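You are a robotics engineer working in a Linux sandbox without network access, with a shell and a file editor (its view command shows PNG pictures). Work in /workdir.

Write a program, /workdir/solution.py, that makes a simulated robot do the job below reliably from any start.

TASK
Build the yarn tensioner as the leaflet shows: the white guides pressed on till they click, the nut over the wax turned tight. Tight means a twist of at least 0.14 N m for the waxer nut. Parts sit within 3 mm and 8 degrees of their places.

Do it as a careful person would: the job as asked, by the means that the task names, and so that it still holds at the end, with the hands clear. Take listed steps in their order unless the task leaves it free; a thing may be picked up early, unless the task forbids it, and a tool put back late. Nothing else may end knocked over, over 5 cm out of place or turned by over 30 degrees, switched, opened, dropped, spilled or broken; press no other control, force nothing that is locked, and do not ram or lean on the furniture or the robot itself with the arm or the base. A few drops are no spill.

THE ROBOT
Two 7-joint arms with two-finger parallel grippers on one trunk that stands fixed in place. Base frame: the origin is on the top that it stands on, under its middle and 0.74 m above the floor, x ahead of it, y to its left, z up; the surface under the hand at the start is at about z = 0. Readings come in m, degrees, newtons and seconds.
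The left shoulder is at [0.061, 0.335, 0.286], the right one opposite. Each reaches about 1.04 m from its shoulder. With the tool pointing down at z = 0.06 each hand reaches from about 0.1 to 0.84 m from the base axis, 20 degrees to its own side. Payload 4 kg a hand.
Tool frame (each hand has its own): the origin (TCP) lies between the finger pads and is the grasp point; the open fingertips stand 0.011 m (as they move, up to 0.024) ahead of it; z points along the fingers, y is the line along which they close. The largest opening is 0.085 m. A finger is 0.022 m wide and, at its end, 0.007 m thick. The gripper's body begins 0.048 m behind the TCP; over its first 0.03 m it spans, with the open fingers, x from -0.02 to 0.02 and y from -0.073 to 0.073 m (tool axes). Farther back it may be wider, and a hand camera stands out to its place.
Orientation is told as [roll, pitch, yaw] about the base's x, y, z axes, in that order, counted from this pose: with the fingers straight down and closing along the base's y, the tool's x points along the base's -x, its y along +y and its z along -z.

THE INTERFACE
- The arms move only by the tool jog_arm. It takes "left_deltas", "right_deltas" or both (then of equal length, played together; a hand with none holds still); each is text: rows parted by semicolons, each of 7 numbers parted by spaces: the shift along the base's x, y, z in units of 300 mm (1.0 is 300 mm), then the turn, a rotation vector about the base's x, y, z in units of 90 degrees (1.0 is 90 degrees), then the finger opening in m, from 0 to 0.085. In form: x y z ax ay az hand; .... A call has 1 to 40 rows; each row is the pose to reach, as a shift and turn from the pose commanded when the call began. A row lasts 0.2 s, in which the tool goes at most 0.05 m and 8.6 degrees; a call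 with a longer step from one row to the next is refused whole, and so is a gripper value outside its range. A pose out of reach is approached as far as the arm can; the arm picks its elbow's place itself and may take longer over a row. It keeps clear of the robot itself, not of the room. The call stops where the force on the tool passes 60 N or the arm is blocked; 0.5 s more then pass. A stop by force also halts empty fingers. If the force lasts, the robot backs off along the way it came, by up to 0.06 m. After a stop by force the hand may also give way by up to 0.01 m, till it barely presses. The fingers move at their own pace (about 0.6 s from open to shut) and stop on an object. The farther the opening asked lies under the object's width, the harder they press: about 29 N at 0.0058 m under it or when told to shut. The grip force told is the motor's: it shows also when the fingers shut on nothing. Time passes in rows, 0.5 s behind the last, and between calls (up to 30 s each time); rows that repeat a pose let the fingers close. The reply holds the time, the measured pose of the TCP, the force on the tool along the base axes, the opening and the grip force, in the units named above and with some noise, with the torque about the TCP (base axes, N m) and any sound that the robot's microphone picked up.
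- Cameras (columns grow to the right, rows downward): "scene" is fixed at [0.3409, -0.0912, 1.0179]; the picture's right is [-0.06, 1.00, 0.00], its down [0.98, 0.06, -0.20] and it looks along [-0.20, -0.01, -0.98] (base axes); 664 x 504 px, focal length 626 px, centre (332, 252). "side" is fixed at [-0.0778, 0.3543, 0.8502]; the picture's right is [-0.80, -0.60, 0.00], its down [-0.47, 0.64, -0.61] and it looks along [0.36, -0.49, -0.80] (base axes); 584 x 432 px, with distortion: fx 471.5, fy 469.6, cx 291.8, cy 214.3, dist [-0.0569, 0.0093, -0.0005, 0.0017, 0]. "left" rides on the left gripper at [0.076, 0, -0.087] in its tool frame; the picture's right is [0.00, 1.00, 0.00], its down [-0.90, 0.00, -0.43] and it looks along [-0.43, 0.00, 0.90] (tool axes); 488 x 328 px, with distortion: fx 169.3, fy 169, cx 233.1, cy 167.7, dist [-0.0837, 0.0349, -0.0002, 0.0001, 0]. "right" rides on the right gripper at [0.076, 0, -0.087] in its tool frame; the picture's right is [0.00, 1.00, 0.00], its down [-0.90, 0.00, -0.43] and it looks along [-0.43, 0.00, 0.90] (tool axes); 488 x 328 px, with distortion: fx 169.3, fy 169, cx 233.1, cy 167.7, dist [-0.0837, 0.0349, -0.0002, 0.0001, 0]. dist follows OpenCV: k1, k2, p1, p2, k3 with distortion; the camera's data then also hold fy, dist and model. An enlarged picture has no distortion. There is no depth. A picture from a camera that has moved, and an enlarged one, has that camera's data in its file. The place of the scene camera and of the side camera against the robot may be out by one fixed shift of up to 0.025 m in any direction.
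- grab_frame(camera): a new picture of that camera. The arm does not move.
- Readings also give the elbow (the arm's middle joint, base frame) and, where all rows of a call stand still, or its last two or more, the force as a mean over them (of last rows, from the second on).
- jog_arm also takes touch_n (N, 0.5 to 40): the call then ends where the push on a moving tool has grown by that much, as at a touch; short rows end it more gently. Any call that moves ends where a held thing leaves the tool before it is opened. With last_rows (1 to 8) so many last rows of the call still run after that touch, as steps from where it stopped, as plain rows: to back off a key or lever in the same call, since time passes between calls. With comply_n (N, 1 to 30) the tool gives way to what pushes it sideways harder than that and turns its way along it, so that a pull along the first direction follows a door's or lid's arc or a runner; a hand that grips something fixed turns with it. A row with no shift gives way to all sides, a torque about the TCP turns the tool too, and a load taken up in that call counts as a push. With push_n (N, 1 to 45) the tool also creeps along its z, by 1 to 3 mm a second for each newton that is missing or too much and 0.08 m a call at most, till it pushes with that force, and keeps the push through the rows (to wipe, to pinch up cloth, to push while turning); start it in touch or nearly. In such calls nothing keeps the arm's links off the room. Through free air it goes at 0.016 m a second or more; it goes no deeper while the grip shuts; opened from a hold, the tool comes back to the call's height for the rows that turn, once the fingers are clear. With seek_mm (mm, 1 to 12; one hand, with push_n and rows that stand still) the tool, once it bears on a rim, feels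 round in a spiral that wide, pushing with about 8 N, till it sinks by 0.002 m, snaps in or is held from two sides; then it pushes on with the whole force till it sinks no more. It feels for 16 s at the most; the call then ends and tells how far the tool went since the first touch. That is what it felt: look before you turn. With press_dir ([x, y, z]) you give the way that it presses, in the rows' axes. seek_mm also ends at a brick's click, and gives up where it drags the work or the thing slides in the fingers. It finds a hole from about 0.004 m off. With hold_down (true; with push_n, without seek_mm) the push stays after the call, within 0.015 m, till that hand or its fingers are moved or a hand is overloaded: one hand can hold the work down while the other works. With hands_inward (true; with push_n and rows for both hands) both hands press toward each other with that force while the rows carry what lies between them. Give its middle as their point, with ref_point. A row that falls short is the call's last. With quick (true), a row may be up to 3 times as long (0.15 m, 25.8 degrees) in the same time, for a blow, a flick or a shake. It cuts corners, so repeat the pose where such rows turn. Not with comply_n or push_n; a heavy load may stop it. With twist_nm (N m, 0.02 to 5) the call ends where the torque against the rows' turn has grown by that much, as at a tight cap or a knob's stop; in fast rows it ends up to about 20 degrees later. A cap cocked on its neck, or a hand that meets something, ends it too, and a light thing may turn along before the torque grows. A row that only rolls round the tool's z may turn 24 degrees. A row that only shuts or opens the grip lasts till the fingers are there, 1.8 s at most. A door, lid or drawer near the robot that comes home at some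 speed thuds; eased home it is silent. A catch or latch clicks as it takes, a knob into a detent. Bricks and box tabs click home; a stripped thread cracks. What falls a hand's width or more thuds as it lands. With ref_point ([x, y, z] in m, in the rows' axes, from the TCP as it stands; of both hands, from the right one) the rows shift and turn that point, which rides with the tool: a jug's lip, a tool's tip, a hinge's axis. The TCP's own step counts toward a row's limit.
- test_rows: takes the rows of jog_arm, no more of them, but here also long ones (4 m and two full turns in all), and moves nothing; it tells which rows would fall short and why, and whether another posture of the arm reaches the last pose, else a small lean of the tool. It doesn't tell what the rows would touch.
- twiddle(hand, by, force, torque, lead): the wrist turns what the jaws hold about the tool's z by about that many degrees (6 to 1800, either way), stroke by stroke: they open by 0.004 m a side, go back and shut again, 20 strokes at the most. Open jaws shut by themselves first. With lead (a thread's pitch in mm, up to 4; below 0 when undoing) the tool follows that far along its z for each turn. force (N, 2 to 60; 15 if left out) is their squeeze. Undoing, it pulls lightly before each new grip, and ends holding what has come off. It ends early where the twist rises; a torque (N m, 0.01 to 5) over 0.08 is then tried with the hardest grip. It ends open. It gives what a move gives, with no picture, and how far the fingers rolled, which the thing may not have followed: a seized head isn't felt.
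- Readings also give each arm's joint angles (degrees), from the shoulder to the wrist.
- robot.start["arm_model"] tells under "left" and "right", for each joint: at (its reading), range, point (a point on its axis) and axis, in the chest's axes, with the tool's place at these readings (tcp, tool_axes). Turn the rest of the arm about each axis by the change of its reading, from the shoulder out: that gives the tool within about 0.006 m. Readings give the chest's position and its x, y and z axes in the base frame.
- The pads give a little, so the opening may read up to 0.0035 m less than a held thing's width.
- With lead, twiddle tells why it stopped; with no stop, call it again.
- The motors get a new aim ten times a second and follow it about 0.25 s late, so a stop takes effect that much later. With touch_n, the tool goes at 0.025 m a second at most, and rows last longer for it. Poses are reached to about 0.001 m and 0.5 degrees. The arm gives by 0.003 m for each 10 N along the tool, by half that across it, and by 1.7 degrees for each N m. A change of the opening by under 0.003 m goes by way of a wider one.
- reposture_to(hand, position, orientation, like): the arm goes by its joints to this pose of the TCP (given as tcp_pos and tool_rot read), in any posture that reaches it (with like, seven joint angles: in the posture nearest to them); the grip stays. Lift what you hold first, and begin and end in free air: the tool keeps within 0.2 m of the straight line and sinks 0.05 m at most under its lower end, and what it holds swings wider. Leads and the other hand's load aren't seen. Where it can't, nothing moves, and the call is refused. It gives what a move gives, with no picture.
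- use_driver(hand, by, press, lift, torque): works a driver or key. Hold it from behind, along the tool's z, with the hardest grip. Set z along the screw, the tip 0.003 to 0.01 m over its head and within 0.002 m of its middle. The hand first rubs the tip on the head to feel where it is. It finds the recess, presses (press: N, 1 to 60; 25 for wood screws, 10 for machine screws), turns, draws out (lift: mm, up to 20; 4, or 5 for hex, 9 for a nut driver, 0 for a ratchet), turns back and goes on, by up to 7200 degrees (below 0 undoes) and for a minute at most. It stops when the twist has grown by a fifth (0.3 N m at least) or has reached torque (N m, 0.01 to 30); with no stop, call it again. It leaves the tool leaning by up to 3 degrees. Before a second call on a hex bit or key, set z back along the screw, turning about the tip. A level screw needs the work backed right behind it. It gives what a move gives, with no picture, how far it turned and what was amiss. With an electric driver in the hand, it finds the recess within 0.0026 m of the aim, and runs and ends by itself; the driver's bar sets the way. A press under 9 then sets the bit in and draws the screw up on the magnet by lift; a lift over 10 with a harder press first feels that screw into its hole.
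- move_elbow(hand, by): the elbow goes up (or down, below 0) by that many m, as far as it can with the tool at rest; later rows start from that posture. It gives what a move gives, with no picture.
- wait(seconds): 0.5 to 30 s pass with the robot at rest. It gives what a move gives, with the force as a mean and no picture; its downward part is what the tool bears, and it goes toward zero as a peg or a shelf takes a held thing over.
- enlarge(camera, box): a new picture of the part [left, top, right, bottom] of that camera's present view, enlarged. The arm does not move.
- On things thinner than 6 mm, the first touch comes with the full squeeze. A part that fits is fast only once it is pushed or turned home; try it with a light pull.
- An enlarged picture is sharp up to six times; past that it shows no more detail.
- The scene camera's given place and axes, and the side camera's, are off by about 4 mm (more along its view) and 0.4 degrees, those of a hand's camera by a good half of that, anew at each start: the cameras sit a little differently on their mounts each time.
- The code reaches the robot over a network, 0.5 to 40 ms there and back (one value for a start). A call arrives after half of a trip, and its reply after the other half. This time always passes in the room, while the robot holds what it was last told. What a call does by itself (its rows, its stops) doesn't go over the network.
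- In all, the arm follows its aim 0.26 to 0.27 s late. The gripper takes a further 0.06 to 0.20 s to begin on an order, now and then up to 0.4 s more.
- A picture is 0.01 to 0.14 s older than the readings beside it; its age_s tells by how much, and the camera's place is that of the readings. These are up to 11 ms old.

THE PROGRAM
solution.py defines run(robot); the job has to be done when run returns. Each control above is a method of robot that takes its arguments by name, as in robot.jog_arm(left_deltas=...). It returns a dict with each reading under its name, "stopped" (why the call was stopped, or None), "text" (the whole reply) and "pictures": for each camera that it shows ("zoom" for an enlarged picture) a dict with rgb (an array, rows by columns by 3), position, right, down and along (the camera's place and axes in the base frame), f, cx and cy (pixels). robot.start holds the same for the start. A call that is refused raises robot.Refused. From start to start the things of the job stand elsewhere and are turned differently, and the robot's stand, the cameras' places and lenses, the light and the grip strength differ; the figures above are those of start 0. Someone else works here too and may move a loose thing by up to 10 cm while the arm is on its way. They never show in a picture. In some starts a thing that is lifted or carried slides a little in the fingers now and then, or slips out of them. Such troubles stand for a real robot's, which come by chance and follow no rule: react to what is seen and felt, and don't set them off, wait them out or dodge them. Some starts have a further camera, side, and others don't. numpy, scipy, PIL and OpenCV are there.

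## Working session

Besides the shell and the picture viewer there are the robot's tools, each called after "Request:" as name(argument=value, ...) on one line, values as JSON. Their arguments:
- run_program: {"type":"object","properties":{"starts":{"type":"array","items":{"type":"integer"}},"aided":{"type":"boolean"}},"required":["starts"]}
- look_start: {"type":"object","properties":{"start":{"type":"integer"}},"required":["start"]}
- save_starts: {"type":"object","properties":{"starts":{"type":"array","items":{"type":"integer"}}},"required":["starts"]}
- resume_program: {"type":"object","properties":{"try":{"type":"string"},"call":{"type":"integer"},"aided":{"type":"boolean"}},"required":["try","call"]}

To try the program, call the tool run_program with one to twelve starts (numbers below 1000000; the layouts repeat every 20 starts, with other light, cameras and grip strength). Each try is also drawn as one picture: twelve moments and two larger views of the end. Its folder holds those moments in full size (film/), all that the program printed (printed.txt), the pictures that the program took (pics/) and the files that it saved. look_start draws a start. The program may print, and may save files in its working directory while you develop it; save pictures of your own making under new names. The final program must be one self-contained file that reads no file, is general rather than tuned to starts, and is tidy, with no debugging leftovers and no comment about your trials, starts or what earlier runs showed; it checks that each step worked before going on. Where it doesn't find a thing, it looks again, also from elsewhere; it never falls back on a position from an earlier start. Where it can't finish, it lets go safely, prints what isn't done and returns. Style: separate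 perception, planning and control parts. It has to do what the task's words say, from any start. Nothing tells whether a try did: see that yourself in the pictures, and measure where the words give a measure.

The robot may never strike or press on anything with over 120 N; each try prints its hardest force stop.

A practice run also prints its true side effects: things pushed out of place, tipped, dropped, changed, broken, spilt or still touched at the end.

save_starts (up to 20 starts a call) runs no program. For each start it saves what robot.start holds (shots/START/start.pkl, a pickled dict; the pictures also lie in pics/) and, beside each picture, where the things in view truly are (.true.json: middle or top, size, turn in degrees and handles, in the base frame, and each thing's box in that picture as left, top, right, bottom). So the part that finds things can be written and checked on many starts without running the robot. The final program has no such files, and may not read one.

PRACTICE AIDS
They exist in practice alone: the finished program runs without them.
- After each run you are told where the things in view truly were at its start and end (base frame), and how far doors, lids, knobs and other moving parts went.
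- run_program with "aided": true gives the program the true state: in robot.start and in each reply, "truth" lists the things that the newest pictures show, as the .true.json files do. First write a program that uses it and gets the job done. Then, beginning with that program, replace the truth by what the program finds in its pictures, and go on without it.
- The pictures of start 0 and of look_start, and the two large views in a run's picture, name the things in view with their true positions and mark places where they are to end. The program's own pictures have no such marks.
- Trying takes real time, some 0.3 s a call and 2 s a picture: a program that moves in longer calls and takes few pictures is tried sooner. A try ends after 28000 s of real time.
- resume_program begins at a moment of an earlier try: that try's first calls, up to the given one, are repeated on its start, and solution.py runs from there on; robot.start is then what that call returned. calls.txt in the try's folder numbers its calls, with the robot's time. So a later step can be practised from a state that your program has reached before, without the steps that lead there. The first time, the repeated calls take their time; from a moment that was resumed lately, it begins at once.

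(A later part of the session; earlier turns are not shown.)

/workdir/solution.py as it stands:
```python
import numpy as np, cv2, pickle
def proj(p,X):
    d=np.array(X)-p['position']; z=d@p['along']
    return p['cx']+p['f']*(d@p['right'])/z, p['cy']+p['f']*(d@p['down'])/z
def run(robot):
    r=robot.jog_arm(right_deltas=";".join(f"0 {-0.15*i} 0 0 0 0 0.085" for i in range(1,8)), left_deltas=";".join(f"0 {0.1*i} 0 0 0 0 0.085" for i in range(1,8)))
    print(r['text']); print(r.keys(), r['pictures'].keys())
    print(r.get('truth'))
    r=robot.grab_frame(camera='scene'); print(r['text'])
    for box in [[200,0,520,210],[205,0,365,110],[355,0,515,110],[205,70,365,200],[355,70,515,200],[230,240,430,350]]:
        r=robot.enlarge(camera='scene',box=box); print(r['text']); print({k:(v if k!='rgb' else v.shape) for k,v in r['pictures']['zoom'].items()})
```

View /tmp/a.png

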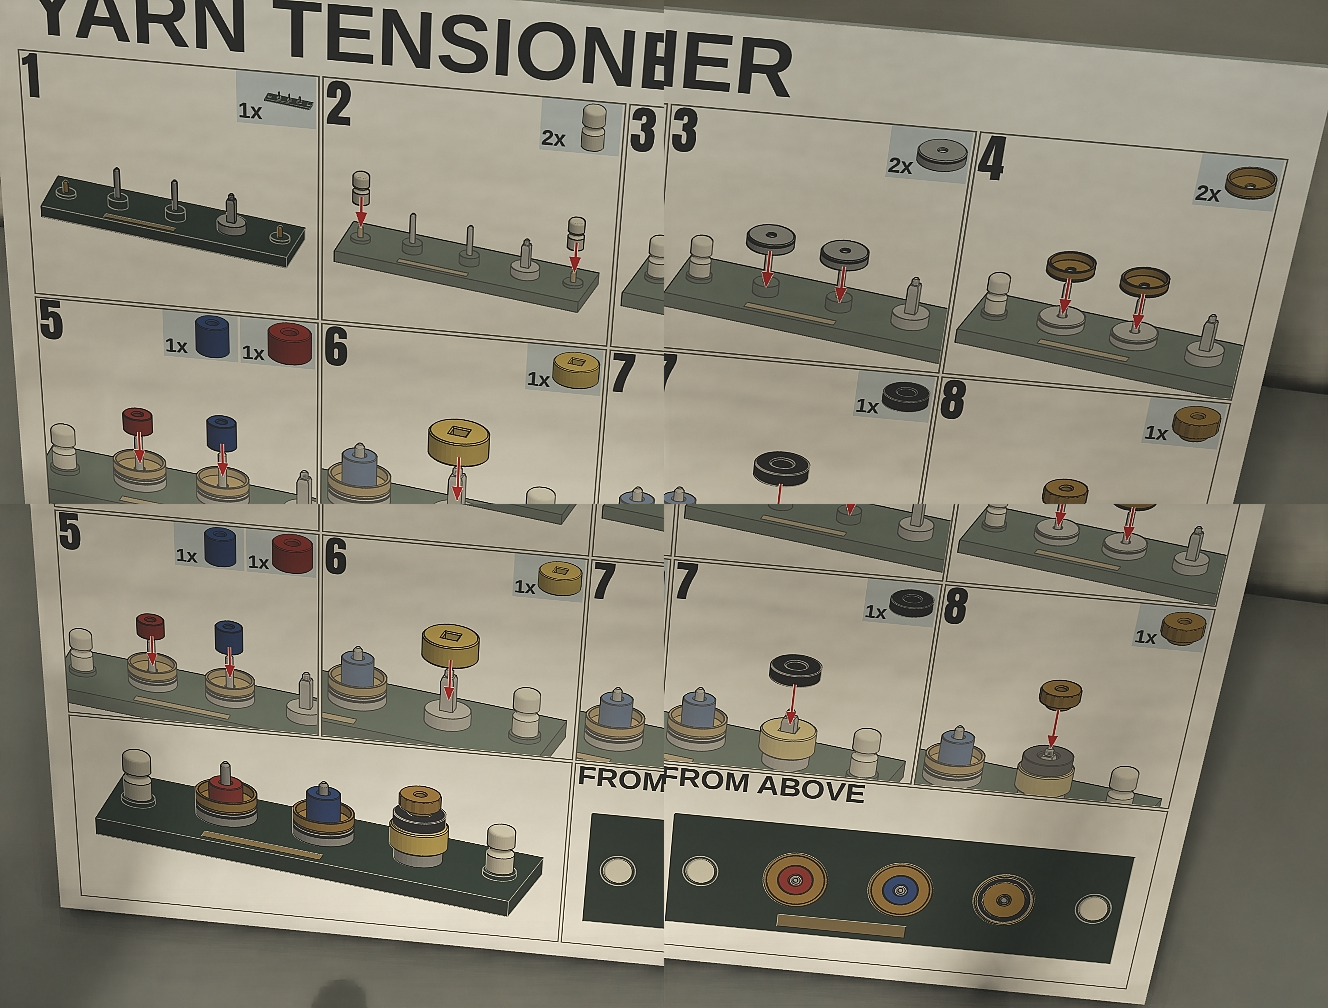

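View /workdir/runs/002_start9/pics/008_zoom.png

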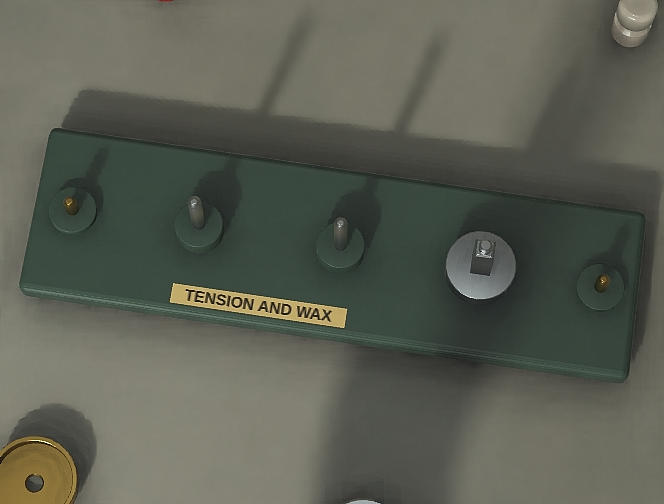

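View /workdir/runs/002_start9/film.png

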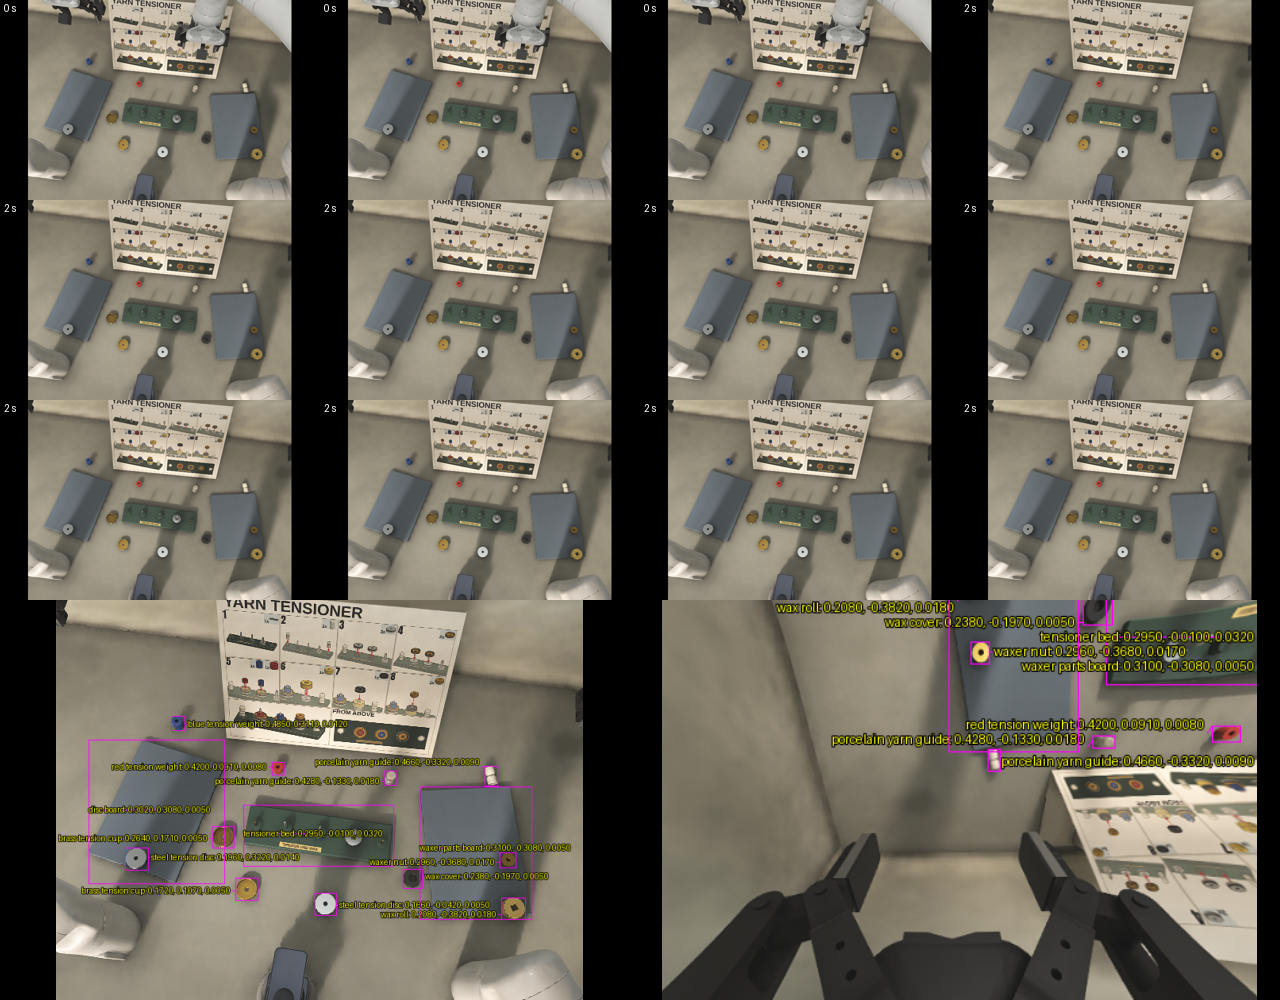

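```bash
mkdir -p /workdir/dev && cd /workdir/dev && cat > base.py <<'E'
import numpy as np, cv2, pickle, time
from scipy.spatial.transform import Rotation as Rot
DOWN=np.diag([-1.,1,-1])
def Rz(a): return Rot.from_euler('z',a,degrees=True).as_matrix()
def Ry(a): return Rot.from_euler('y',a,degrees=True).as_matrix()
def pose(r,h): return np.array(r[h+'_tcp_pos']), Rot.from_euler('xyz',r[h+'_tool_rot'],degrees=True).as_matrix()@DOWN
def proj(p,X):
    d=np.atleast_2d(X)-p['position']; z=d@p['along']; x=d@p['right']/z; y=d@p['down']/z
    if 'dist' in p:
        k=p['dist']; r2=x*x+y*y; s=1+k[0]*r2+k[1]*r2*r2; x,y=x*s,y*s
    return np.stack([p['cx']+p['f']*x, p['cy']+p.get('fy',p['f'])*y],1)
class B:
    def __init__(s,robot): s.robot=robot; s.r=robot.start; s.w={'left':0.085,'right':0.085}; s.log=[]
    def move(s,h,p=None,R=None,w=None,step=0.045,turn=8,**kw):
        p0,R0=pose(s.r,h); p=p0 if p is None else np.array(p); R=R0 if R is None else R
        if w is not None: s.w[h]=w
        v=Rot.from_matrix(R@R0.T).as_rotvec(degrees=True)
        n=int(max(1,np.ceil(np.linalg.norm(p-p0)/step),np.ceil(np.linalg.norm(v)/turn)))
        rows=";".join(" ".join(f"{x:.5f}" for x in [*((p-p0)*i/n/0.3),*(v*i/n/90),s.w[h]]) for i in range(1,n+1))
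        s.r=s.robot.jog_arm(**{h+'_deltas':rows},**kw)
        p1,R1=pose(s.r,h)
        print(h,'t',s.r['time_s'],'err mm',np.round((p1-p)*1e3,1),'deg',np.round(np.degrees(Rot.from_matrix(R@R1.T).magnitude()),1),s.r[h+'_joint angles'],s.r[h+'_ft_force'],'w',s.r[h+'_gripper_width'],s.r[h+'_grip_force'],s.r['stopped'])
        return s.r
    def zoom(s,h,X,z,tag=None):
        c=s.robot.start['pictures'][h]; p0,R0=pose(s.robot.start,h); p,R=pose(s.r,h) if h in('left','right') else (p0,R0)
        M=R@R0.T; cam=dict(c); cam['position']=p+M@(c['position']-p0)
        for k in('right','down','along'): cam[k]=M@c[k]
        u=proj(cam,X)[0]; H,W=c['rgb'].shape[:2]; w,hh=W/z/2,H/z/2
        u=np.clip(u,[w,hh],[W-w,H-hh])
        r=s.robot.enlarge(camera=h,box=[int(round(x)) for x in(u[0]-w,u[1]-hh,u[0]+w,u[1]+hh)])
        s.log.append(dict(tag=tag,pic=r['pictures']['zoom'],pose=(p,R),X=X,hand=h,w=s.r[h+'_gripper_width']))
        return r['pictures']['zoom']
E
cat > ex2.py <<'E'
def run(robot):
    b=B(robot); T=robot.start['truth']; t0=time.time()
    b.move('left',[0.3,0.45,0.3],Rz(-60)@DOWN)
    print(robot.test_rows(right_deltas="0 0 0 0 0 1 0.085; 0 0 0 0 0 2 0.085; 1.5 0 0 0 0 2 0.085")['text'])
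    def visit(h,t,yaw,z=0.07):
        c=np.array(t['centre']); b.move(h,[c[0],c[1],0.16],Rz(yaw)@DOWN); b.move(h,[c[0],c[1],z],Rz(yaw)@DOWN)
        b.zoom(h,c,4.5,t['name']); b.move(h,[c[0],c[1],0.16])
    for t in T:
        if t['size'][0]<0.05 and t['centre'][1]<0 : visit('right',t,90)
    for y in(-0.13,-0.07,-0.01,0.05,0.11):
        b.move('right',[0.295-0.02,y,0.1],Rz(179)@DOWN); b.zoom('right',[0.295,y,0.04],3.5,'bed')
    b.move('right',[0.3,-0.45,0.3],Rz(90)@DOWN)
    for t in T:
        if t['size'][0]<0.05 and t['centre'][1]>0 : visit('left',t,-90)
    pickle.dump((b.log,T),open('log.pkl','wb')); print(time.time()-t0)
E
cat base.py ex2.py > ../solution.py
```

```text
(no output)
```

Request:
run_program(starts=[9], aided=true)

```text
start 9: the program ran to its end; ended at 51 s after 57 calls; force stops 0; side effects: none; picture: runs/003_start9/film.png
truly, at the start (base frame, m): tensioner bed middle [0.295, -0.01, 0.032], turned -90.0 degrees; steel tension disc middle [0.166, -0.042, 0.005], turned -75.0 degrees; brass tension cup middle [0.264, 0.171, 0.005], turned 109.0 degrees; red tension weight middle [0.42, 0.091, 0.008], turned -73.0 degrees; steel tension disc middle [0.196, 0.322, 0.014], turned -82.0 degrees; brass tension cup middle [0.172, 0.107, 0.005], turned 164.0 degrees; blue tension weight middle [0.485, 0.311, 0.012], turned 75.0 degrees; wax roll middle [0.208, -0.382, 0.018], turned -147.0 degrees; wax cover middle [0.238, -0.197, 0.005], turned -131.0 degrees; porcelain yarn guide middle [0.428, -0.133, 0.018], turned -15.0 degrees; porcelain yarn guide middle [0.466, -0.332, 0.009], turned -75.0 degrees; waxer nut middle [0.296, -0.368, 0.017], turned 3.0 degrees; tensioner leaflet middle [0.575, 0.001,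 0.133], turned -87.0 degrees; disc board middle [0.302, 0.308, 0.005], turned -100.0 degrees; waxer parts board middle [0.31, -0.308, 0.005], turned -79.0 degrees
truly, at the end (base frame, m): tensioner bed middle [0.295, -0.01, 0.032], turned -90.0 degrees; steel tension disc middle [0.166, -0.042, 0.005], turned -75.0 degrees; brass tension cup middle [0.264, 0.171, 0.005], turned 109.0 degrees; red tension weight middle [0.42, 0.091, 0.008], turned -73.0 degrees; steel tension disc middle [0.196, 0.322, 0.014], turned -82.0 degrees; brass tension cup middle [0.172, 0.107, 0.005], turned 164.0 degrees; blue tension weight middle [0.485, 0.311, 0.012], turned 75.0 degrees; wax roll middle [0.208, -0.382, 0.018], turned -147.0 degrees; wax cover middle [0.238, -0.197, 0.005], turned -131.0 degrees; porcelain yarn guide middle [0.428, -0.133, 0.018], turned -15.0 degrees; porcelain yarn guide middle [0.466, -0.332, 0.009], turned -75.0 degrees; waxer nut middle [0.296, -0.368, 0.017], turned 3.0 degrees; waxer parts board middle [0.31, -0.308, 0.005], turned -79.0 degrees; disc board middle [0.302, 0.308, 0.005], turned -100.0 degrees; tensioner leaflet middle [0.575, 0.001, 0.133], turned -87.0 degrees
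1, -0.3, 0.6] w 0.0851 0.1 None
right t 28.6 err mm [  13.1 -246.2   27.6] deg 57.2 [-18.0, 90.2, -131.5, 136.8, 57.7, 117.4, 175.2] [0.0, -0.6, -0.6] w 0.0851 0.0 None
right t 29.3 err mm [  11.7 -286.7   26.3] deg 54.1 [-14.0, 90.6, -130.9, 136.2, 58.9, 117.6, 175.2] [-0.6, -0.1, -0.4] w 0.0851 0.1 None
right t 30.0 err mm [   8.  -323.3   24.4] deg 51.1 [-9.7, 90.3, -129.1, 135.3, 60.6, 116.8, 175.4] [0.7, 0.3, 0.2] w 0.0851 0.1 None
right t 31.2 err mm [ -13.1  167.8 -125.9] deg 27.1 [-24.1, 83.9, -137.4, 133.3, 50.1, 117.5, 175.3] [0.2, -0.3, 0.2] w 0.0851 0.0 None
left t 33.1 err mm [0.  1.1 0.5] deg 0.3 [-17.9, 59.1, -107.3, 130.0, 55.8, 82.6, 155.5] [-0.4, -0.2, 0.1] w 0.0853 0.0 None
left t 34.4 err mm [-1.1 -0.4  0.5] deg 0.3 [-12.5, 67.0, -92.7, 137.8, 72.4, 74.7, 146.4] [-0.3, -0.3, -0.1] w 0.0853 0.0 None
left t 35.3 err mm [ 1.6 -0.1 -1.5] deg 0.2 [-18.8, 58.3, -106.4, 130.3, 56.1, 80.7, 156.5] [0.6, 0.4, 0.7] w 0.0853 0.1 None
left t 36.7 err mm [0.6 1.6 3.4] deg 0.7 [-8.5, 71.4, -101.3, 99.6, 68.9, 97.6, 175.6] [0.5, -0.6, 1.3] w 0.0853 0.1 None
left t 38.0 err mm [-1.2 -3.3 -3.7] deg 0.5 [-8.0, 79.7, -93.5, 106.6, 79.6, 90.2, 171.0] [-0.5, 0.6, -0.4] w 0.0853 0.1 None
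left t 39.3 err mm [0.8 0.7 2. ] deg 0.1 [-8.8, 71.3, -101.4, 101.0, 69.8, 96.8, 174.7] [0.2, 0.1, 0.3] w 0.0853 0.1 None
left t 42.4 err mm [ 12.8 -10.7  -1.7] deg 0.5 [-55.0, 53.8, -122.0, 145.0, 44.7, 76.5, 175.3] [0.3, -0.4, 0.3] w 0.0853 0.0 None
left t 43.1 err mm [ 13.7 -10.8  87.2] deg 0.5 [-54.8, 53.9, -121.6, 145.1, 45.1, 76.5, 175.2] [0.5, -0.2, 0.5] w 0.0853 0.1 None
left t 43.9 err mm [13.1 -9.9 -2.2] deg 0.1 [-55.0, 53.9, -121.9, 145.1, 44.9, 76.6, 175.2] [-0.1, -0.6, -0.3] w 0.0853 0.2 None
left t 45.4 err mm [ 0.3  0.1 -0.3] deg 0.4 [-0.2, 36.8, -91.6, 131.0, 43.9, 59.4, 151.7] [-0.4, 0.8, 0.3] w 0.0853 0.1 None
left t 46.4 err mm [-0.1 -0.4  0.2] deg 0.3 [15.2, 42.7, -69.7, 139.4, 64.9, 44.4, 135.0] [1.0, 0.4, 0.4] w 0.0853 0.0 None
left t 47.4 err mm [-0.3  1.3 -0.8] deg 0.4 [-1.5, 35.5, -91.9, 132.0, 43.7, 57.5, 152.4] [0.8, 0.4, -0.5] w 0.0853 0.1 None
left t 49.6 err mm [-81.8 -52.9   3.1] deg 0.3 [-27.0, 86.0, -123.3, 115.2, 70.3, 117.5, 175.7] [0.4, -0.7, 1.1] w 0.0853 0.1 None
left t 50.3 err mm [-80.8 -52.1  89.7] deg 0.5 [-26.9, 86.1, -122.6, 115.1, 70.8, 117.5, 175.5] [0.1, 0.1, -0.5] w 0.0853 0.1 None
left t 51.1 err mm [-79.8 -50.9  -0.4] deg 0.5 [-27.0, 86.0, -122.6, 115.5, 71.0, 117.5, 175.4] [0.5, -0.1, 0.2] w 0.0853 0.0 None
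65.73550915718079
```

```bash
cd /workdir; head -32 runs/003_start9/printed.txt | cut -c1-230; ls runs/003_start9
```

```text
left t 2.8 err mm [ 4.8 -6.3  0.2] deg 1.5 [-68.7, 66.1, -135.1, 110.7, 46.8, 117.5, 175.4] [-0.8, -0.3, -0.6] w 0.0853 0.0 None
right hand would fall short: row 1, 2, 3 (row 1: joint 6, 7 at its end (1 is at the shoulder); short by 0.001 m and 7.0 degrees; no clear posture reaches the last pose from here)
right t 5.8 err mm [ 1.5 -0.7  0.1] deg 0.1 [15.9, 30.8, -73.6, 122.6, 37.2, 54.1, 159.1] [0.2, -0.3, -0.3] w 0.0851 0.0 None
right t 6.9 err mm [-0.9 -1.1  1.3] deg 0.1 [29.4, 38.9, -56.8, 129.6, 54.0, 40.4, 144.3] [0.2, 0.1, 0.0] w 0.0851 0.0 None
right t 8.0 err mm [-0.5  2.  -3.6] deg 0.3 [17.6, 31.3, -72.6, 122.5, 38.1, 53.9, 157.7] [0.0, 0.3, -0.8] w 0.0851 0.1 None
right t 10.2 err mm [-17.5 117.3   1.2] deg 0.2 [-50.1, 40.1, -117.3, 145.1, 40.3, 62.8, 174.9] [-0.5, -0.4, 0.0] w 0.0851 0.1 None
right t 10.9 err mm [-17.5 117.4  91.3] deg 0.2 [-50.1, 40.1, -117.3, 145.1, 40.3, 62.8, 174.9] [-0.8, -0.8, -0.5] w 0.0851 0.1 None
right t 11.6 err mm [-13.7 106.7   2.2] deg 0.6 [-51.7, 43.1, -118.4, 144.9, 40.9, 65.9, 175.6] [0.5, 0.0, 0.4] w 0.0851 0.1 None
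right t 12.6 err mm [0.3 1.7 1.2] deg 0.3 [-29.4, 39.3, -99.2, 134.7, 45.0, 62.1, 172.1] [0.1, 0.4, -0.4] w 0.0851 0.1 None
right t 13.7 err mm [ 1.3 -0.7  1.4] deg 0.3 [-15.4, 50.8, -81.9, 143.9, 69.9, 54.7, 150.7] [0.1, -0.3, 0.8] w 0.0851 0.0 None
right t 14.6 err mm [ 0.7  1.2 -0.6] deg 0.4 [-28.5, 43.9, -102.6, 135.6, 48.5, 65.5, 166.6] [0.0, 0.5, -1.8] w 0.0851 0.1 None
right t 16.3 err mm [-1.6 -4.  -1.3] deg 0.2 [-13.5, 76.9, -108.1, 103.8, 72.2, 104.0, 175.4] [-0.6, 0.0, 0.1] w 0.0851 0.0 None
right t 17.2 err mm [-1.2  1.1  0.2] deg 0.3 [-13.2, 85.2, -100.6, 109.0, 81.9, 98.7, 173.2] [-0.9, -0.3, -0.5] w 0.0851 0.1 None
right t 18.1 err mm [1.2 2.4 0.9] deg 0.1 [-12.5, 76.8, -108.1, 103.0, 72.7, 104.3, 175.3] [0.2, -1.0, -0.8] w 0.0851 0.0 None
right t 19.1 err mm [-28.9 147.8   0. ] deg 0.4 [-15.9, 86.2, -119.9, 105.9, 77.0, 117.4, 175.4] [0.8, 1.0, -0.5] w 0.0851 0.0 None
right t 19.8 err mm [-29.7 139.1  84.6] deg 0.8 [-17.3, 86.6, -119.7, 107.6, 77.3, 117.1, 175.4] [-0.6, 0.1, 0.4] w 0.0851 0.0 None
right t 20.5 err mm [-29.1 135.1  -5.5] deg 0.0 [-17.8, 86.7, -119.7, 107.7, 77.3, 117.2, 175.8] [-0.5, -0.1, -0.1] w 0.0851 0.2 None
right t 23.3 err mm [15.6 21.7  1. ] deg 0.6 [-42.4, 84.7, -131.8, 131.7, 56.2, 115.6, 170.8] [0.8, 0.2, 0.2] w 0.0851 0.0 stopped in row 5 (right hand): the arm was blocked (forearm on something outside); the commanded pose is no
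right t 24.3 err mm [12.  16.9 65.8] deg 0.7 [-44.9, 85.5, -126.7, 134.5, 59.7, 112.0, 173.4] [0.3, 0.5, 0.1] w 0.0851 0.0 stopped in row 3 (right hand): the arm was blocked (forearm on something outside); the commanded pose is no
right t 26.0 err mm [  6.2  19.8 -16.9] deg 2.1 [-42.9, 87.2, -130.9, 134.3, 56.8, 115.0, 172.1] [-0.2, 0.1, -0.8] w 0.0851 0.2 stopped in row 1 (right hand): the arm was blocked (forearm on something outside); the commanded pose 
right t 27.1 err mm [  19.9 -167.4   33.2] deg 66.9 [-28.3, 90.0, -132.9, 136.3, 56.2, 117.6, 175.4] [0.0, -0.4, 0.4] w 0.0851 0.0 None
right t 27.8 err mm [  16.6 -208.6   30.8] deg 62.3 [-23.7, 90.2, -132.5, 136.6, 56.6, 117.5, 175.4] [0.1, -0.3, 0.6] w 0.0851 0.1 None
right t 28.6 err mm [  13.1 -246.2   27.6] deg 57.2 [-18.0, 90.2, -131.5, 136.8, 57.7, 117.4, 175.2] [0.0, -0.6, -0.6] w 0.0851 0.0 None
right t 29.3 err mm [  11.7 -286.7   26.3] deg 54.1 [-14.0, 90.6, -130.9, 136.2, 58.9, 117.6, 175.2] [-0.6, -0.1, -0.4] w 0.0851 0.1 None
right t 30.0 err mm [   8.  -323.3   24.4] deg 51.1 [-9.7, 90.3, -129.1, 135.3, 60.6, 116.8, 175.4] [0.7, 0.3, 0.2] w 0.0851 0.1 None
right t 31.2 err mm [ -13.1  167.8 -125.9] deg 27.1 [-24.1, 83.9, -137.4, 133.3, 50.1, 117.5, 175.3] [0.2, -0.3, 0.2] w 0.0851 0.0 None
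left t 33.1 err mm [0.  1.1 0.5] deg 0.3 [-17.9, 59.1, -107.3, 130.0, 55.8, 82.6, 155.5] [-0.4, -0.2, 0.1] w 0.0853 0.0 None
left t 34.4 err mm [-1.1 -0.4  0.5] deg 0.3 [-12.5, 67.0, -92.7, 137.8, 72.4, 74.7, 146.4] [-0.3, -0.3, -0.1] w 0.0853 0.0 None
left t 35.3 err mm [ 1.6 -0.1 -1.5] deg 0.2 [-18.8, 58.3, -106.4, 130.3, 56.1, 80.7, 156.5] [0.6, 0.4, 0.7] w 0.0853 0.1 None
left t 36.7 err mm [0.6 1.6 3.4] deg 0.7 [-8.5, 71.4, -101.3, 99.6, 68.9, 97.6, 175.6] [0.5, -0.6, 1.3] w 0.0853 0.1 None
left t 38.0 err mm [-1.2 -3.3 -3.7] deg 0.5 [-8.0, 79.7, -93.5, 106.6, 79.6, 90.2, 171.0] [-0.5, 0.6, -0.4] w 0.0853 0.1 None
left t 39.3 err mm [0.8 0.7 2. ] deg 0.1 [-8.8, 71.3, -101.4, 101.0, 69.8, 96.8, 174.7] [0.2, 0.1, 0.3] w 0.0853 0.1 None
calls.txt
film
film.png
log.pkl
pics
printed.txt
solution.py
```

```bash
cd /workdir/dev; cat > ortho.py <<'E'
from base import *
import sys
def ortho(p,x0,x1,y0,y1,res,z=0):
    xs=np.arange(x1,x0,-res); ys=np.arange(y1,y0,-res)
    X,Y=np.meshgrid(xs,ys,indexing='ij'); P=np.stack([X,Y,np.full_like(X,z)],-1).reshape(-1,3)
    u=proj(p,P); u[(P-p['position'])@p['along']<0.01]=-100
    u=u.astype(np.float32).reshape(*X.shape,2)
    return cv2.remap(p['rgb'],u[...,0]-.5,u[...,1]-.5,cv2.INTER_LINEAR)
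if __name__=='__main__':
    ims=[]
    for i in [0,7,9,12,13,15,17,19]:
        s=pickle.load(open(f'../shots/{i}/start.pkl','rb')); row=[]
        for c in['scene','side']:
            o=ortho(s['pictures'][c],-0.2,1.0,-1.0,1.0,0.005)
            for y in(-.8,-.6,-.4,.4,.6,.8): cv2.line(o,(int((1-y)/.005),0),(int((1-y)/.005),10),(255,0,0))
            for x in(0,.2,.4,.6,.8): cv2.line(o,(0,int((1-x)/.005)),(10,int((1-x)/.005)),(255,0,0))
            cv2.putText(o,str(i),(12,25),0,.6,(255,255,0)); row.append(o)
        ims.append(np.hstack(row))
    cv2.imwrite('/tmp/a.png',np.vstack([np.hstack(ims[i:i+2]) for i in range(0,8,2)])[...,::-1])
E
python3 ortho.py
```

```text
(no output)
```

View /tmp/a.png

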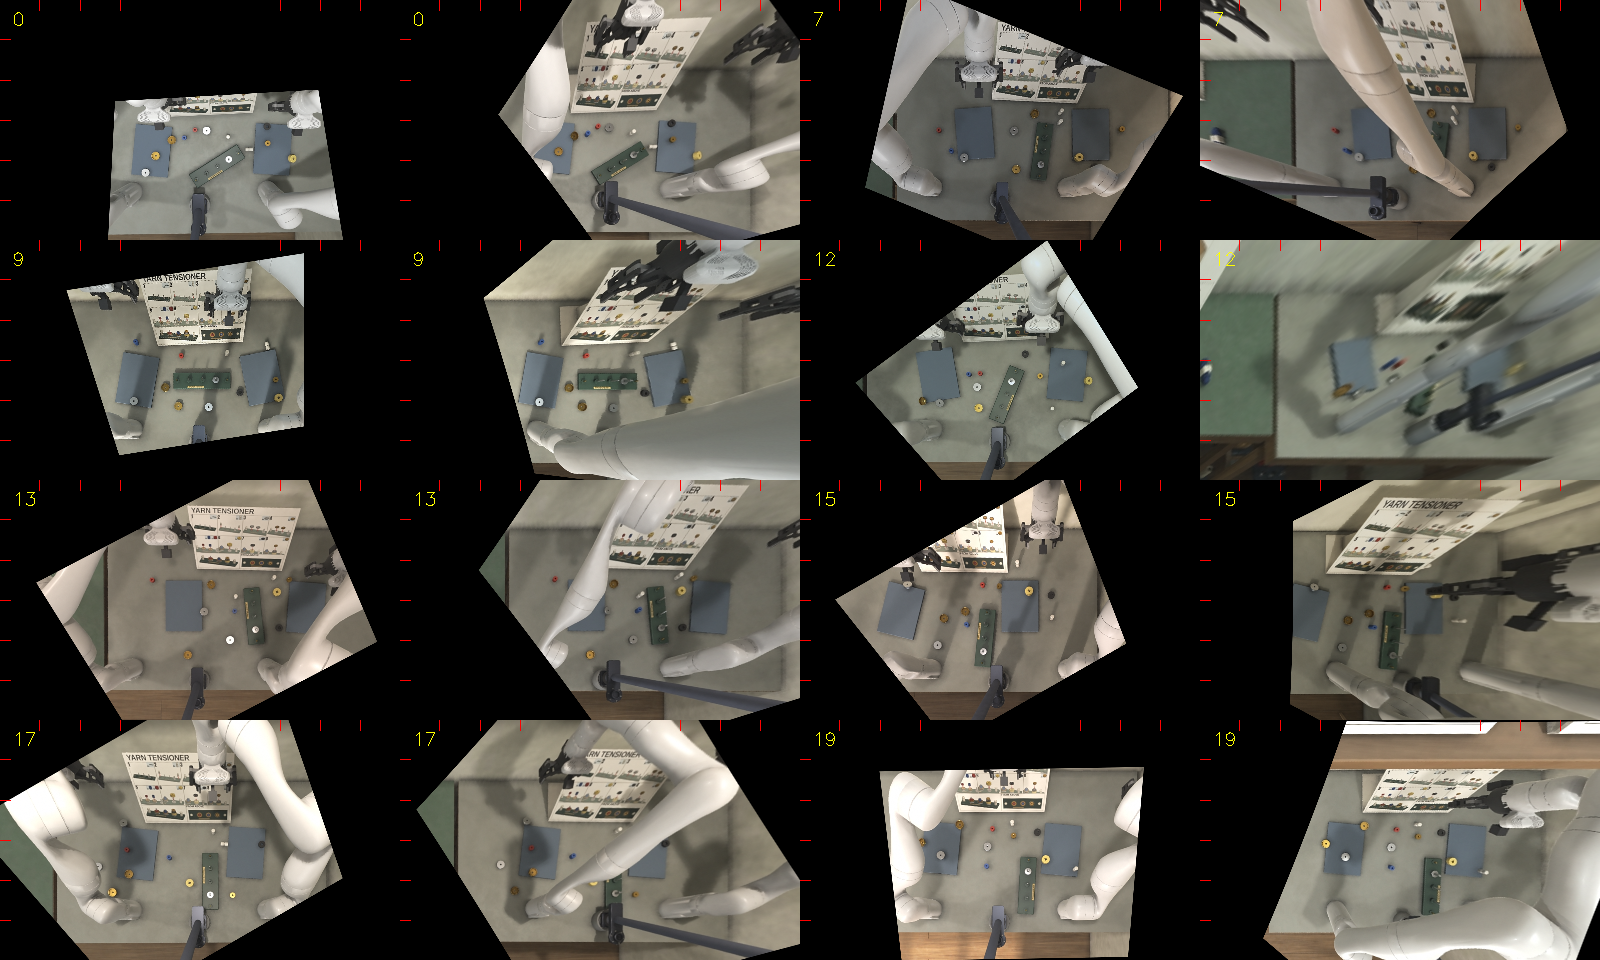

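```bash
cd /workdir; python3 -c "
import cv2,numpy as np
i=[cv2.imread(f'shots/{k}/pics/000_side.png') for k in (12,19,15,1,18,5)]
cv2.imwrite('/tmp/a.png',np.vstack([np.hstack(i[:3]),np.hstack(i[3:])]))
import pickle
L,T=pickle.load(open('runs/003_start9/log.pkl','rb'))
print([l['tag'] for l in L])
i=[L[k]['pic']['rgb'][...,::-1] for k in (0,2,3,4,11,12,13,14,15)]
cv2.imwrite('/tmp/b.png',np.vstack([np.hstack(i[k:k+3]) for k in (0,3,6)]))
"
```

```text
['steel tension disc', 'wax roll', 'wax cover', 'porcelain yarn guide', 'porcelain yarn guide', 'waxer nut', 'bed', 'bed', 'bed', 'bed', 'bed', 'brass tension cup', 'red tension weight', 'steel tension disc', 'brass tension cup', 'blue tension weight']
```

View /tmp/a.png

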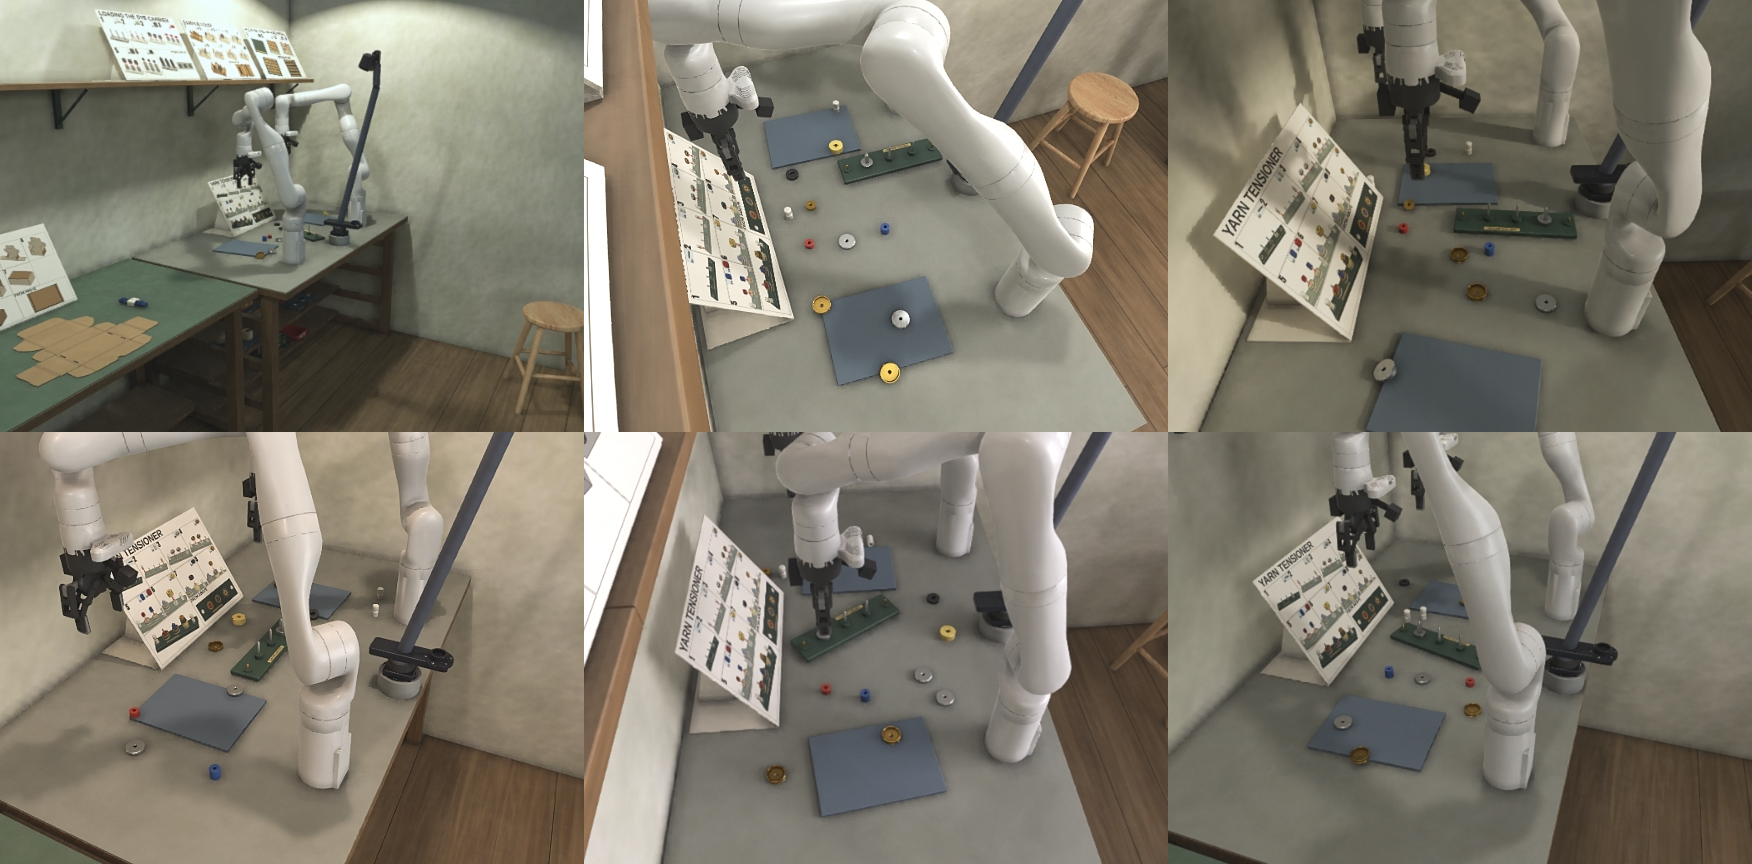

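View /tmp/b.png

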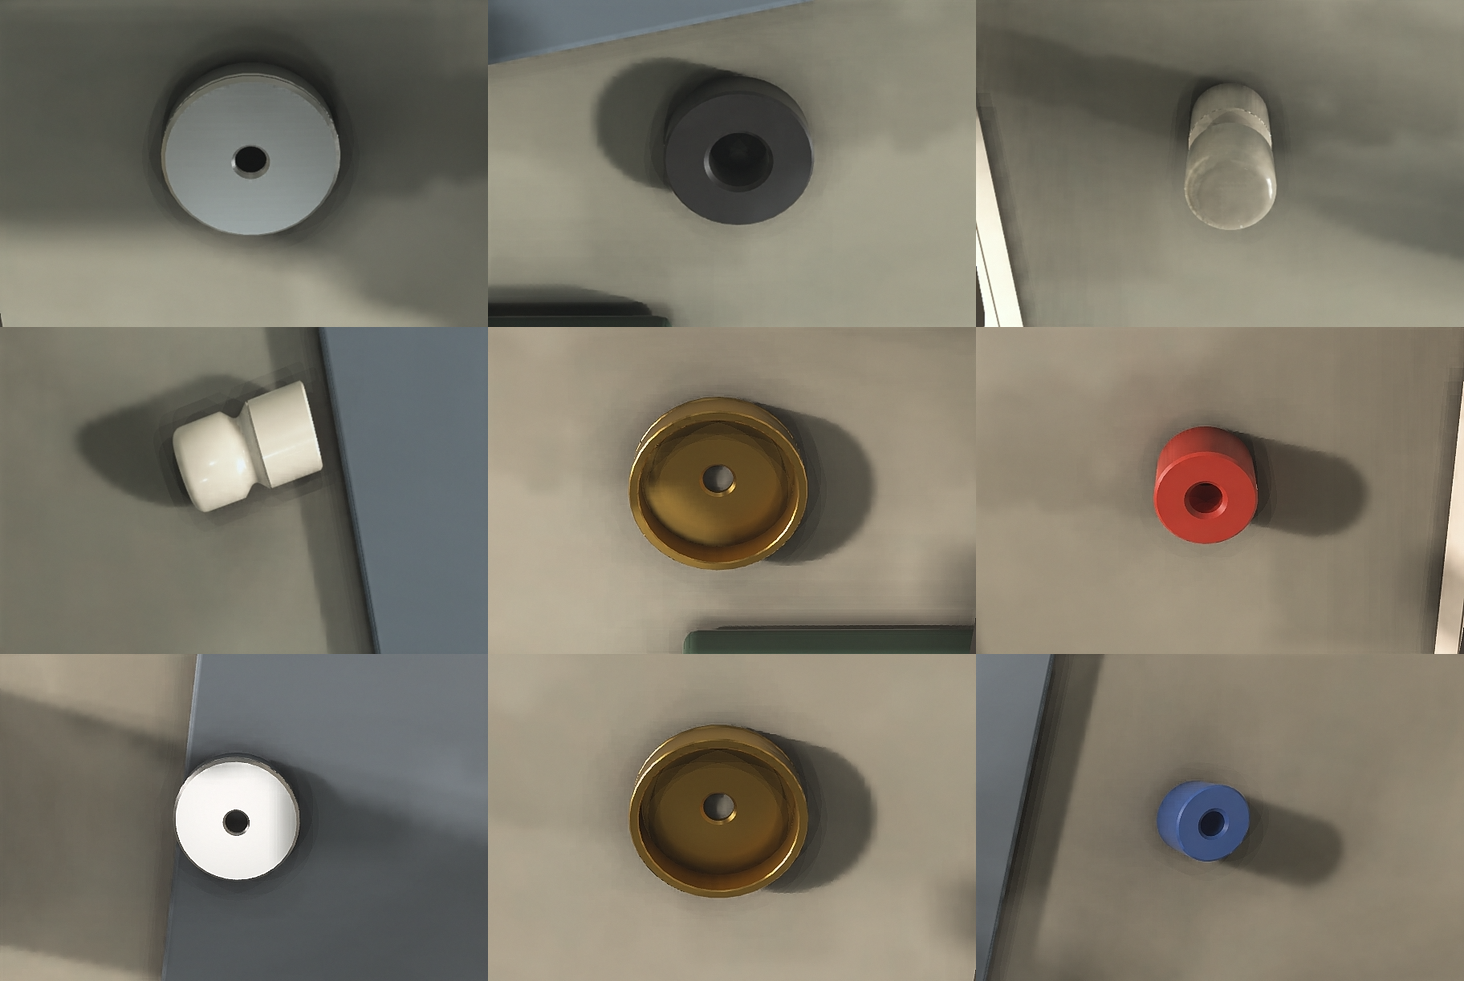

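```bash
cd /workdir/dev; cat > /tmp/k.py <<'E'
import sys; sys.path.insert(0,'/workdir/dev')
from base import *
np.set_printoptions(precision=4,suppress=True,linewidth=150)
def fk(m,q,chest):
    R=np.eye(3); t=np.zeros(3); pts=[];ax=[]
    for p,a,q0,qq in zip(m['point'],m['axis'],m['at'],q):
        p=np.array(p);a=np.array(a);a=a/np.linalg.norm(a)
        pts.append(R@p+t+chest); ax.append(R@a)
        r=Rot.from_rotvec(a*np.radians(qq-q0)).as_matrix()
        t=t+R@(p-r@p); R=R@r
    return R@np.array(m['tcp'])+t+chest, R@np.array(m['tool_axes']).T, np.array(pts),np.array(ax)
for h in('left','right'):
  for i in(0,9):
    s=pickle.load(open(f'/workdir/shots/{i}/start.pkl','rb')); m=s['arm_model'][h]; ch=np.array(s['chest position'])
    p,R,pts,ax=fk(m,np.zeros(7),ch); print(h,i,p,R.ravel()); 
    if i==0: print(np.hstack([pts,ax]))
    e=[]
    for k in range(20):
        s2=pickle.load(open(f'/workdir/shots/{k}/start.pkl','rb')); p,R,_,_=fk(m,s2[h+'_joint angles'],ch); e.append(np.linalg.norm(p-s2[h+'_tcp_pos']))
    print(np.round(np.array(e)*1e3,1))
for k in range(20):
    s2=pickle.load(open(f'/workdir/shots/{k}/start.pkl','rb')); print(k,s2['left_joint angles'],s2['right_joint angles'],s2['left_tool_rot'],s2['right_tool_rot'],[ (round(p['f']),p['rgb'].shape[1]) for p in s2['pictures'].values()])
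E
python3 /tmp/k.py; python3 -c "
import cv2,numpy as np,pickle
from ortho import *
rows=[]
for i in range(20):
    s=pickle.load(open(f'../shots/{i}/start.pkl','rb'))
    rows.append(np.hstack([cv2.resize(s['pictures'][c]['rgb'],(244,164),interpolation=cv2.INTER_AREA) for c in('left','right')]))
cv2.imwrite('/tmp/a.png',np.vstack([np.hstack(rows[i:i+4]) for i in range(0,20,4)])[...,::-1])
"
```

```text
left 0 [0.0601 0.3286 1.3305] [-1.     -0.0001  0.0002  0.0001 -1.      0.      0.0002  0.      1.    ]
[[ 0.06    0.33    0.1575  0.      0.     -1.    ]
 [ 0.06    0.3353  0.2858 -0.0001  1.      0.    ]
 [ 0.06    0.3417  0.4962 -0.     -0.      1.    ]
 [ 0.06    0.3354  0.7066 -0.0001  1.     -0.    ]
 [ 0.06    0.329   0.9151  0.0001  0.      1.    ]
 [ 0.06    0.3288  1.021  -0.0001  1.     -0.    ]
 [ 0.0601  0.3286  1.1884  0.0002  0.      1.    ]]
[0.7 0.2 0.5 0.2 0.6 0.7 0.8 0.6 0.3 0.5 0.6 0.5 0.6 1.  0.5 0.3 0.3 0.3 0.4 0.7]
left 9 [0.0603 0.3287 1.3305] [-1.      0.0001  0.     -0.0001 -1.     -0.0001  0.     -0.0001  1.    ]
[0.8 0.4 0.7 0.5 0.5 0.9 0.6 0.7 0.5 0.5 0.9 0.7 0.9 0.9 0.6 0.3 0.3 0.5 0.6 0.7]
right 0 [ 0.0599 -0.3286  1.3304] [-1.      0.     -0.0001 -0.     -1.      0.0001 -0.0001  0.0001  1.    ]
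[[ 0.06   -0.33    0.1575  0.      0.      1.    ]
 [ 0.06   -0.3354  0.2858  0.      1.      0.    ]
 [ 0.06   -0.3418  0.4962  0.0001 -0.     -1.    ]
 [ 0.0599 -0.3353  0.7066 -0.      1.     -0.    ]
 [ 0.06   -0.329   0.9151  0.     -0.     -1.    ]
 [ 0.0599 -0.3288  1.0209 -0.      1.      0.    ]
 [ 0.0599 -0.3286  1.1884  0.0001 -0.0001 -1.    ]]
[0.7 0.7 0.6 0.6 0.6 0.7 0.7 0.6 0.5 0.7 0.3 0.2 0.3 0.3 0.4 0.6 0.6 0.4 0.1 0.3]
right 9 [ 0.0601 -0.3286  1.3306] [-1.     -0.0001 -0.      0.0001 -1.      0.     -0.      0.      1.    ]
[0.6 0.8 0.5 0.5 0.5 0.5 0.8 0.5 0.6 0.8 0.5 0.1 0.2 0.3 0.4 0.8 0.8 0.3 0.2 0.3]
0 [13.3, 24.2, -27.8, 82.0, 11.3, 76.5, 138.4] [121.6, -43.6, 79.0, 101.0, 42.6, 89.5, 132.8] [0.0, 0.0, 0.0] [0.0, -0.1, 0.0] [(626, 664), (169, 488), (169, 488), (472, 584)]
1 [36.8, 29.6, 73.8, 90.6, -28.6, 81.5, -140.7] [34.2, 15.1, -8.5, 89.2, 2.3, 75.8, 137.0] [0.0, 0.0, 0.0] [0.0, 0.0, 0.1] [(692, 664), (169, 488), (169, 488), (553, 584)]
2 [-1.3, 23.6, -42.7, 87.5, 16.3, 75.3, 136.8] [-38.8, 40.4, -82.4, 93.0, 40.4, 82.8, 132.6] [0.0, 0.0, 0.0] [0.0, -0.1, 0.0] [(643, 664), (169, 488), (169, 488), (420, 584)]
3 [133.2, -52.7, 79.5, 100.8, 51.5, 91.6, 121.8] [-1.3, 20.6, -41.2, 81.6, 13.5, 82.8, 140.2] [0.0, 0.0, 0.1] [0.1, -0.1, 0.0] [(502, 664), (169, 488), (169, 488), (553, 584)]
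4 [12.6, 21.3, -26.2, 79.0, 9.4, 81.8, 141.4] [-32.4, 33.6, -73.4, 84.4, 32.1, 85.6, 139.4] [0.0, -0.1, 0.1] [0.0, 0.0, 0.0] [(596, 664), (169, 488), (169, 488), (459, 584)]
5 [6.6, 19.7, -31.0, 80.4, 10.1, 82.6, 142.6] [-29.3, 22.1, -71.4, 87.3, 20.9, 85.7, 137.6] [0.0, 0.0, 0.0] [0.0, 0.0, 0.0] [(667, 664), (169, 488), (169, 488), (553, 584)]
6 [27.7, 38.9, -12.1, 48.7, 7.6, 93.1, 143.3] [-11.1, 26.6, 33.4, 78.6, -14.6, 79.1, -135.6] [0.0, 0.0, 0.0] [0.0, 0.0, 0.0] [(604, 664), (169, 488), (169, 488), (522, 584)]
7 [17.4, 10.1, -23.2, 88.6, 4.0, 82.1, 139.2] [-32.4, 21.4, -72.5, 89.9, 20.5, 83.8, 138.8] [0.0, 0.0, 0.0] [0.0, 0.0, 0.0] [(568, 664), (169, 488), (169, 488), (483, 584)]
8 [23.5, 28.7, -20.1, 79.4, 9.9, 73.6, 135.9] [2.7, 8.7, 34.0, 95.9, -5.0, 76.9, -147.8] [0.0, 0.0, 0.0] [0.0, 0.0, 0.0] [(692, 664), (169, 488), (169, 488), (553, 584)]
9 [-20.8, 23.3, -48.3, 81.0, 17.3, 83.3, 152.9] [6.7, 23.1, -34.8, 81.5, 13.2, 79.5, 138.2] [0.0, 0.0, 0.0] [0.0, 0.0, 0.0] [(673, 664), (169, 488), (169, 488), (442, 584)]
10 [-37.6, 23.3, -77.0, 96.3, 23.2, 79.0, 137.0] [-19.3, 19.3, -56.8, 88.9, 16.2, 80.5, 141.3] [0.0, -0.1, 0.0] [0.1, -0.1, 0.0] [(535, 664), (169, 488), (169, 488), (418, 584)]
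11 [6.0, 17.9, -29.2, 80.5, 8.7, 83.8, 145.0] [-25.1, 32.8, -63.2, 85.9, 29.5, 79.4, 140.2] [0.0, 0.0, 0.0] [0.0, -0.1, 0.0] [(567, 664), (169, 488), (169, 488), (456, 584)]
12 [-6.7, 21.7, -43.9, 93.7, 15.8, 71.0, 139.6] [-11.9, 17.6, -47.7, 86.0, 13.0, 82.1, 143.8] [0.0, 0.0, 0.0] [0.1, -0.1, 0.0] [(638, 664), (169, 488), (169, 488), (553, 584)]
13 [23.6, 37.2, -16.8, 52.4, 10.0, 91.6, 143.2] [20.6, 13.9, 51.8, 91.9, -11.1, 79.6, -147.6] [0.0, 0.0, 0.0] [0.0, 0.0, 0.0] [(508, 664), (169, 488), (169, 488), (553, 584)]
14 [25.1, 17.7, -24.7, 80.0, 7.3, 83.8, 130.5] [30.8, 18.0, 58.3, 94.0, -15.7, 76.8, -150.1] [0.0, 0.0, 0.0] [0.0, 0.0, 0.1] [(692, 664), (169, 488), (169, 488), (517, 584)]
15 [-37.9, 28.4, -81.8, 99.2, 28.8, 78.0, 130.7] [-10.0, 32.8, -46.0, 84.4, 24.1, 72.9, 141.5] [0.0, -0.1, 0.0] [0.0, 0.0, 0.0] [(600, 664), (169, 488), (169, 488), (423, 584)]
16 [-5.1, 12.4, -32.8, 87.5, 6.7, 82.1, 152.0] [-7.6, 18.4, -44.2, 85.5, 12.9, 81.2, 142.9] [0.0, 0.0, 0.0] [0.0, 0.0, 0.0] [(463, 664), (169, 488), (169, 488), (479, 584)]
17 [34.5, 28.3, 63.3, 87.0, -25.4, 80.3, -149.6] [23.3, 22.3, -14.7, 71.3, 5.5, 87.1, 142.8] [0.0, -0.1, 0.0] [0.0, 0.0, 0.0] [(508, 664), (169, 488), (169, 488), (553, 584)]
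18 [-5.0, 15.5, -34.0, 96.2, 9.1, 71.0, 149.0] [-29.7, 33.2, -68.3, 86.7, 31.0, 81.1, 139.9] [0.0, 0.0, 0.0] [0.0, 0.0, 0.0] [(675, 664), (169, 488), (169, 488), (553, 584)]
19 [38.6, 44.0, 3.4, 44.0, -2.4, 92.0, 143.8] [1.1, 23.7, 39.6, 86.5, -15.3, 75.3, -140.0] [0.0, 0.0, 0.0] [0.0, 0.0, 0.0] [(618, 664), (169, 488), (169, 488), (413, 584)]
```

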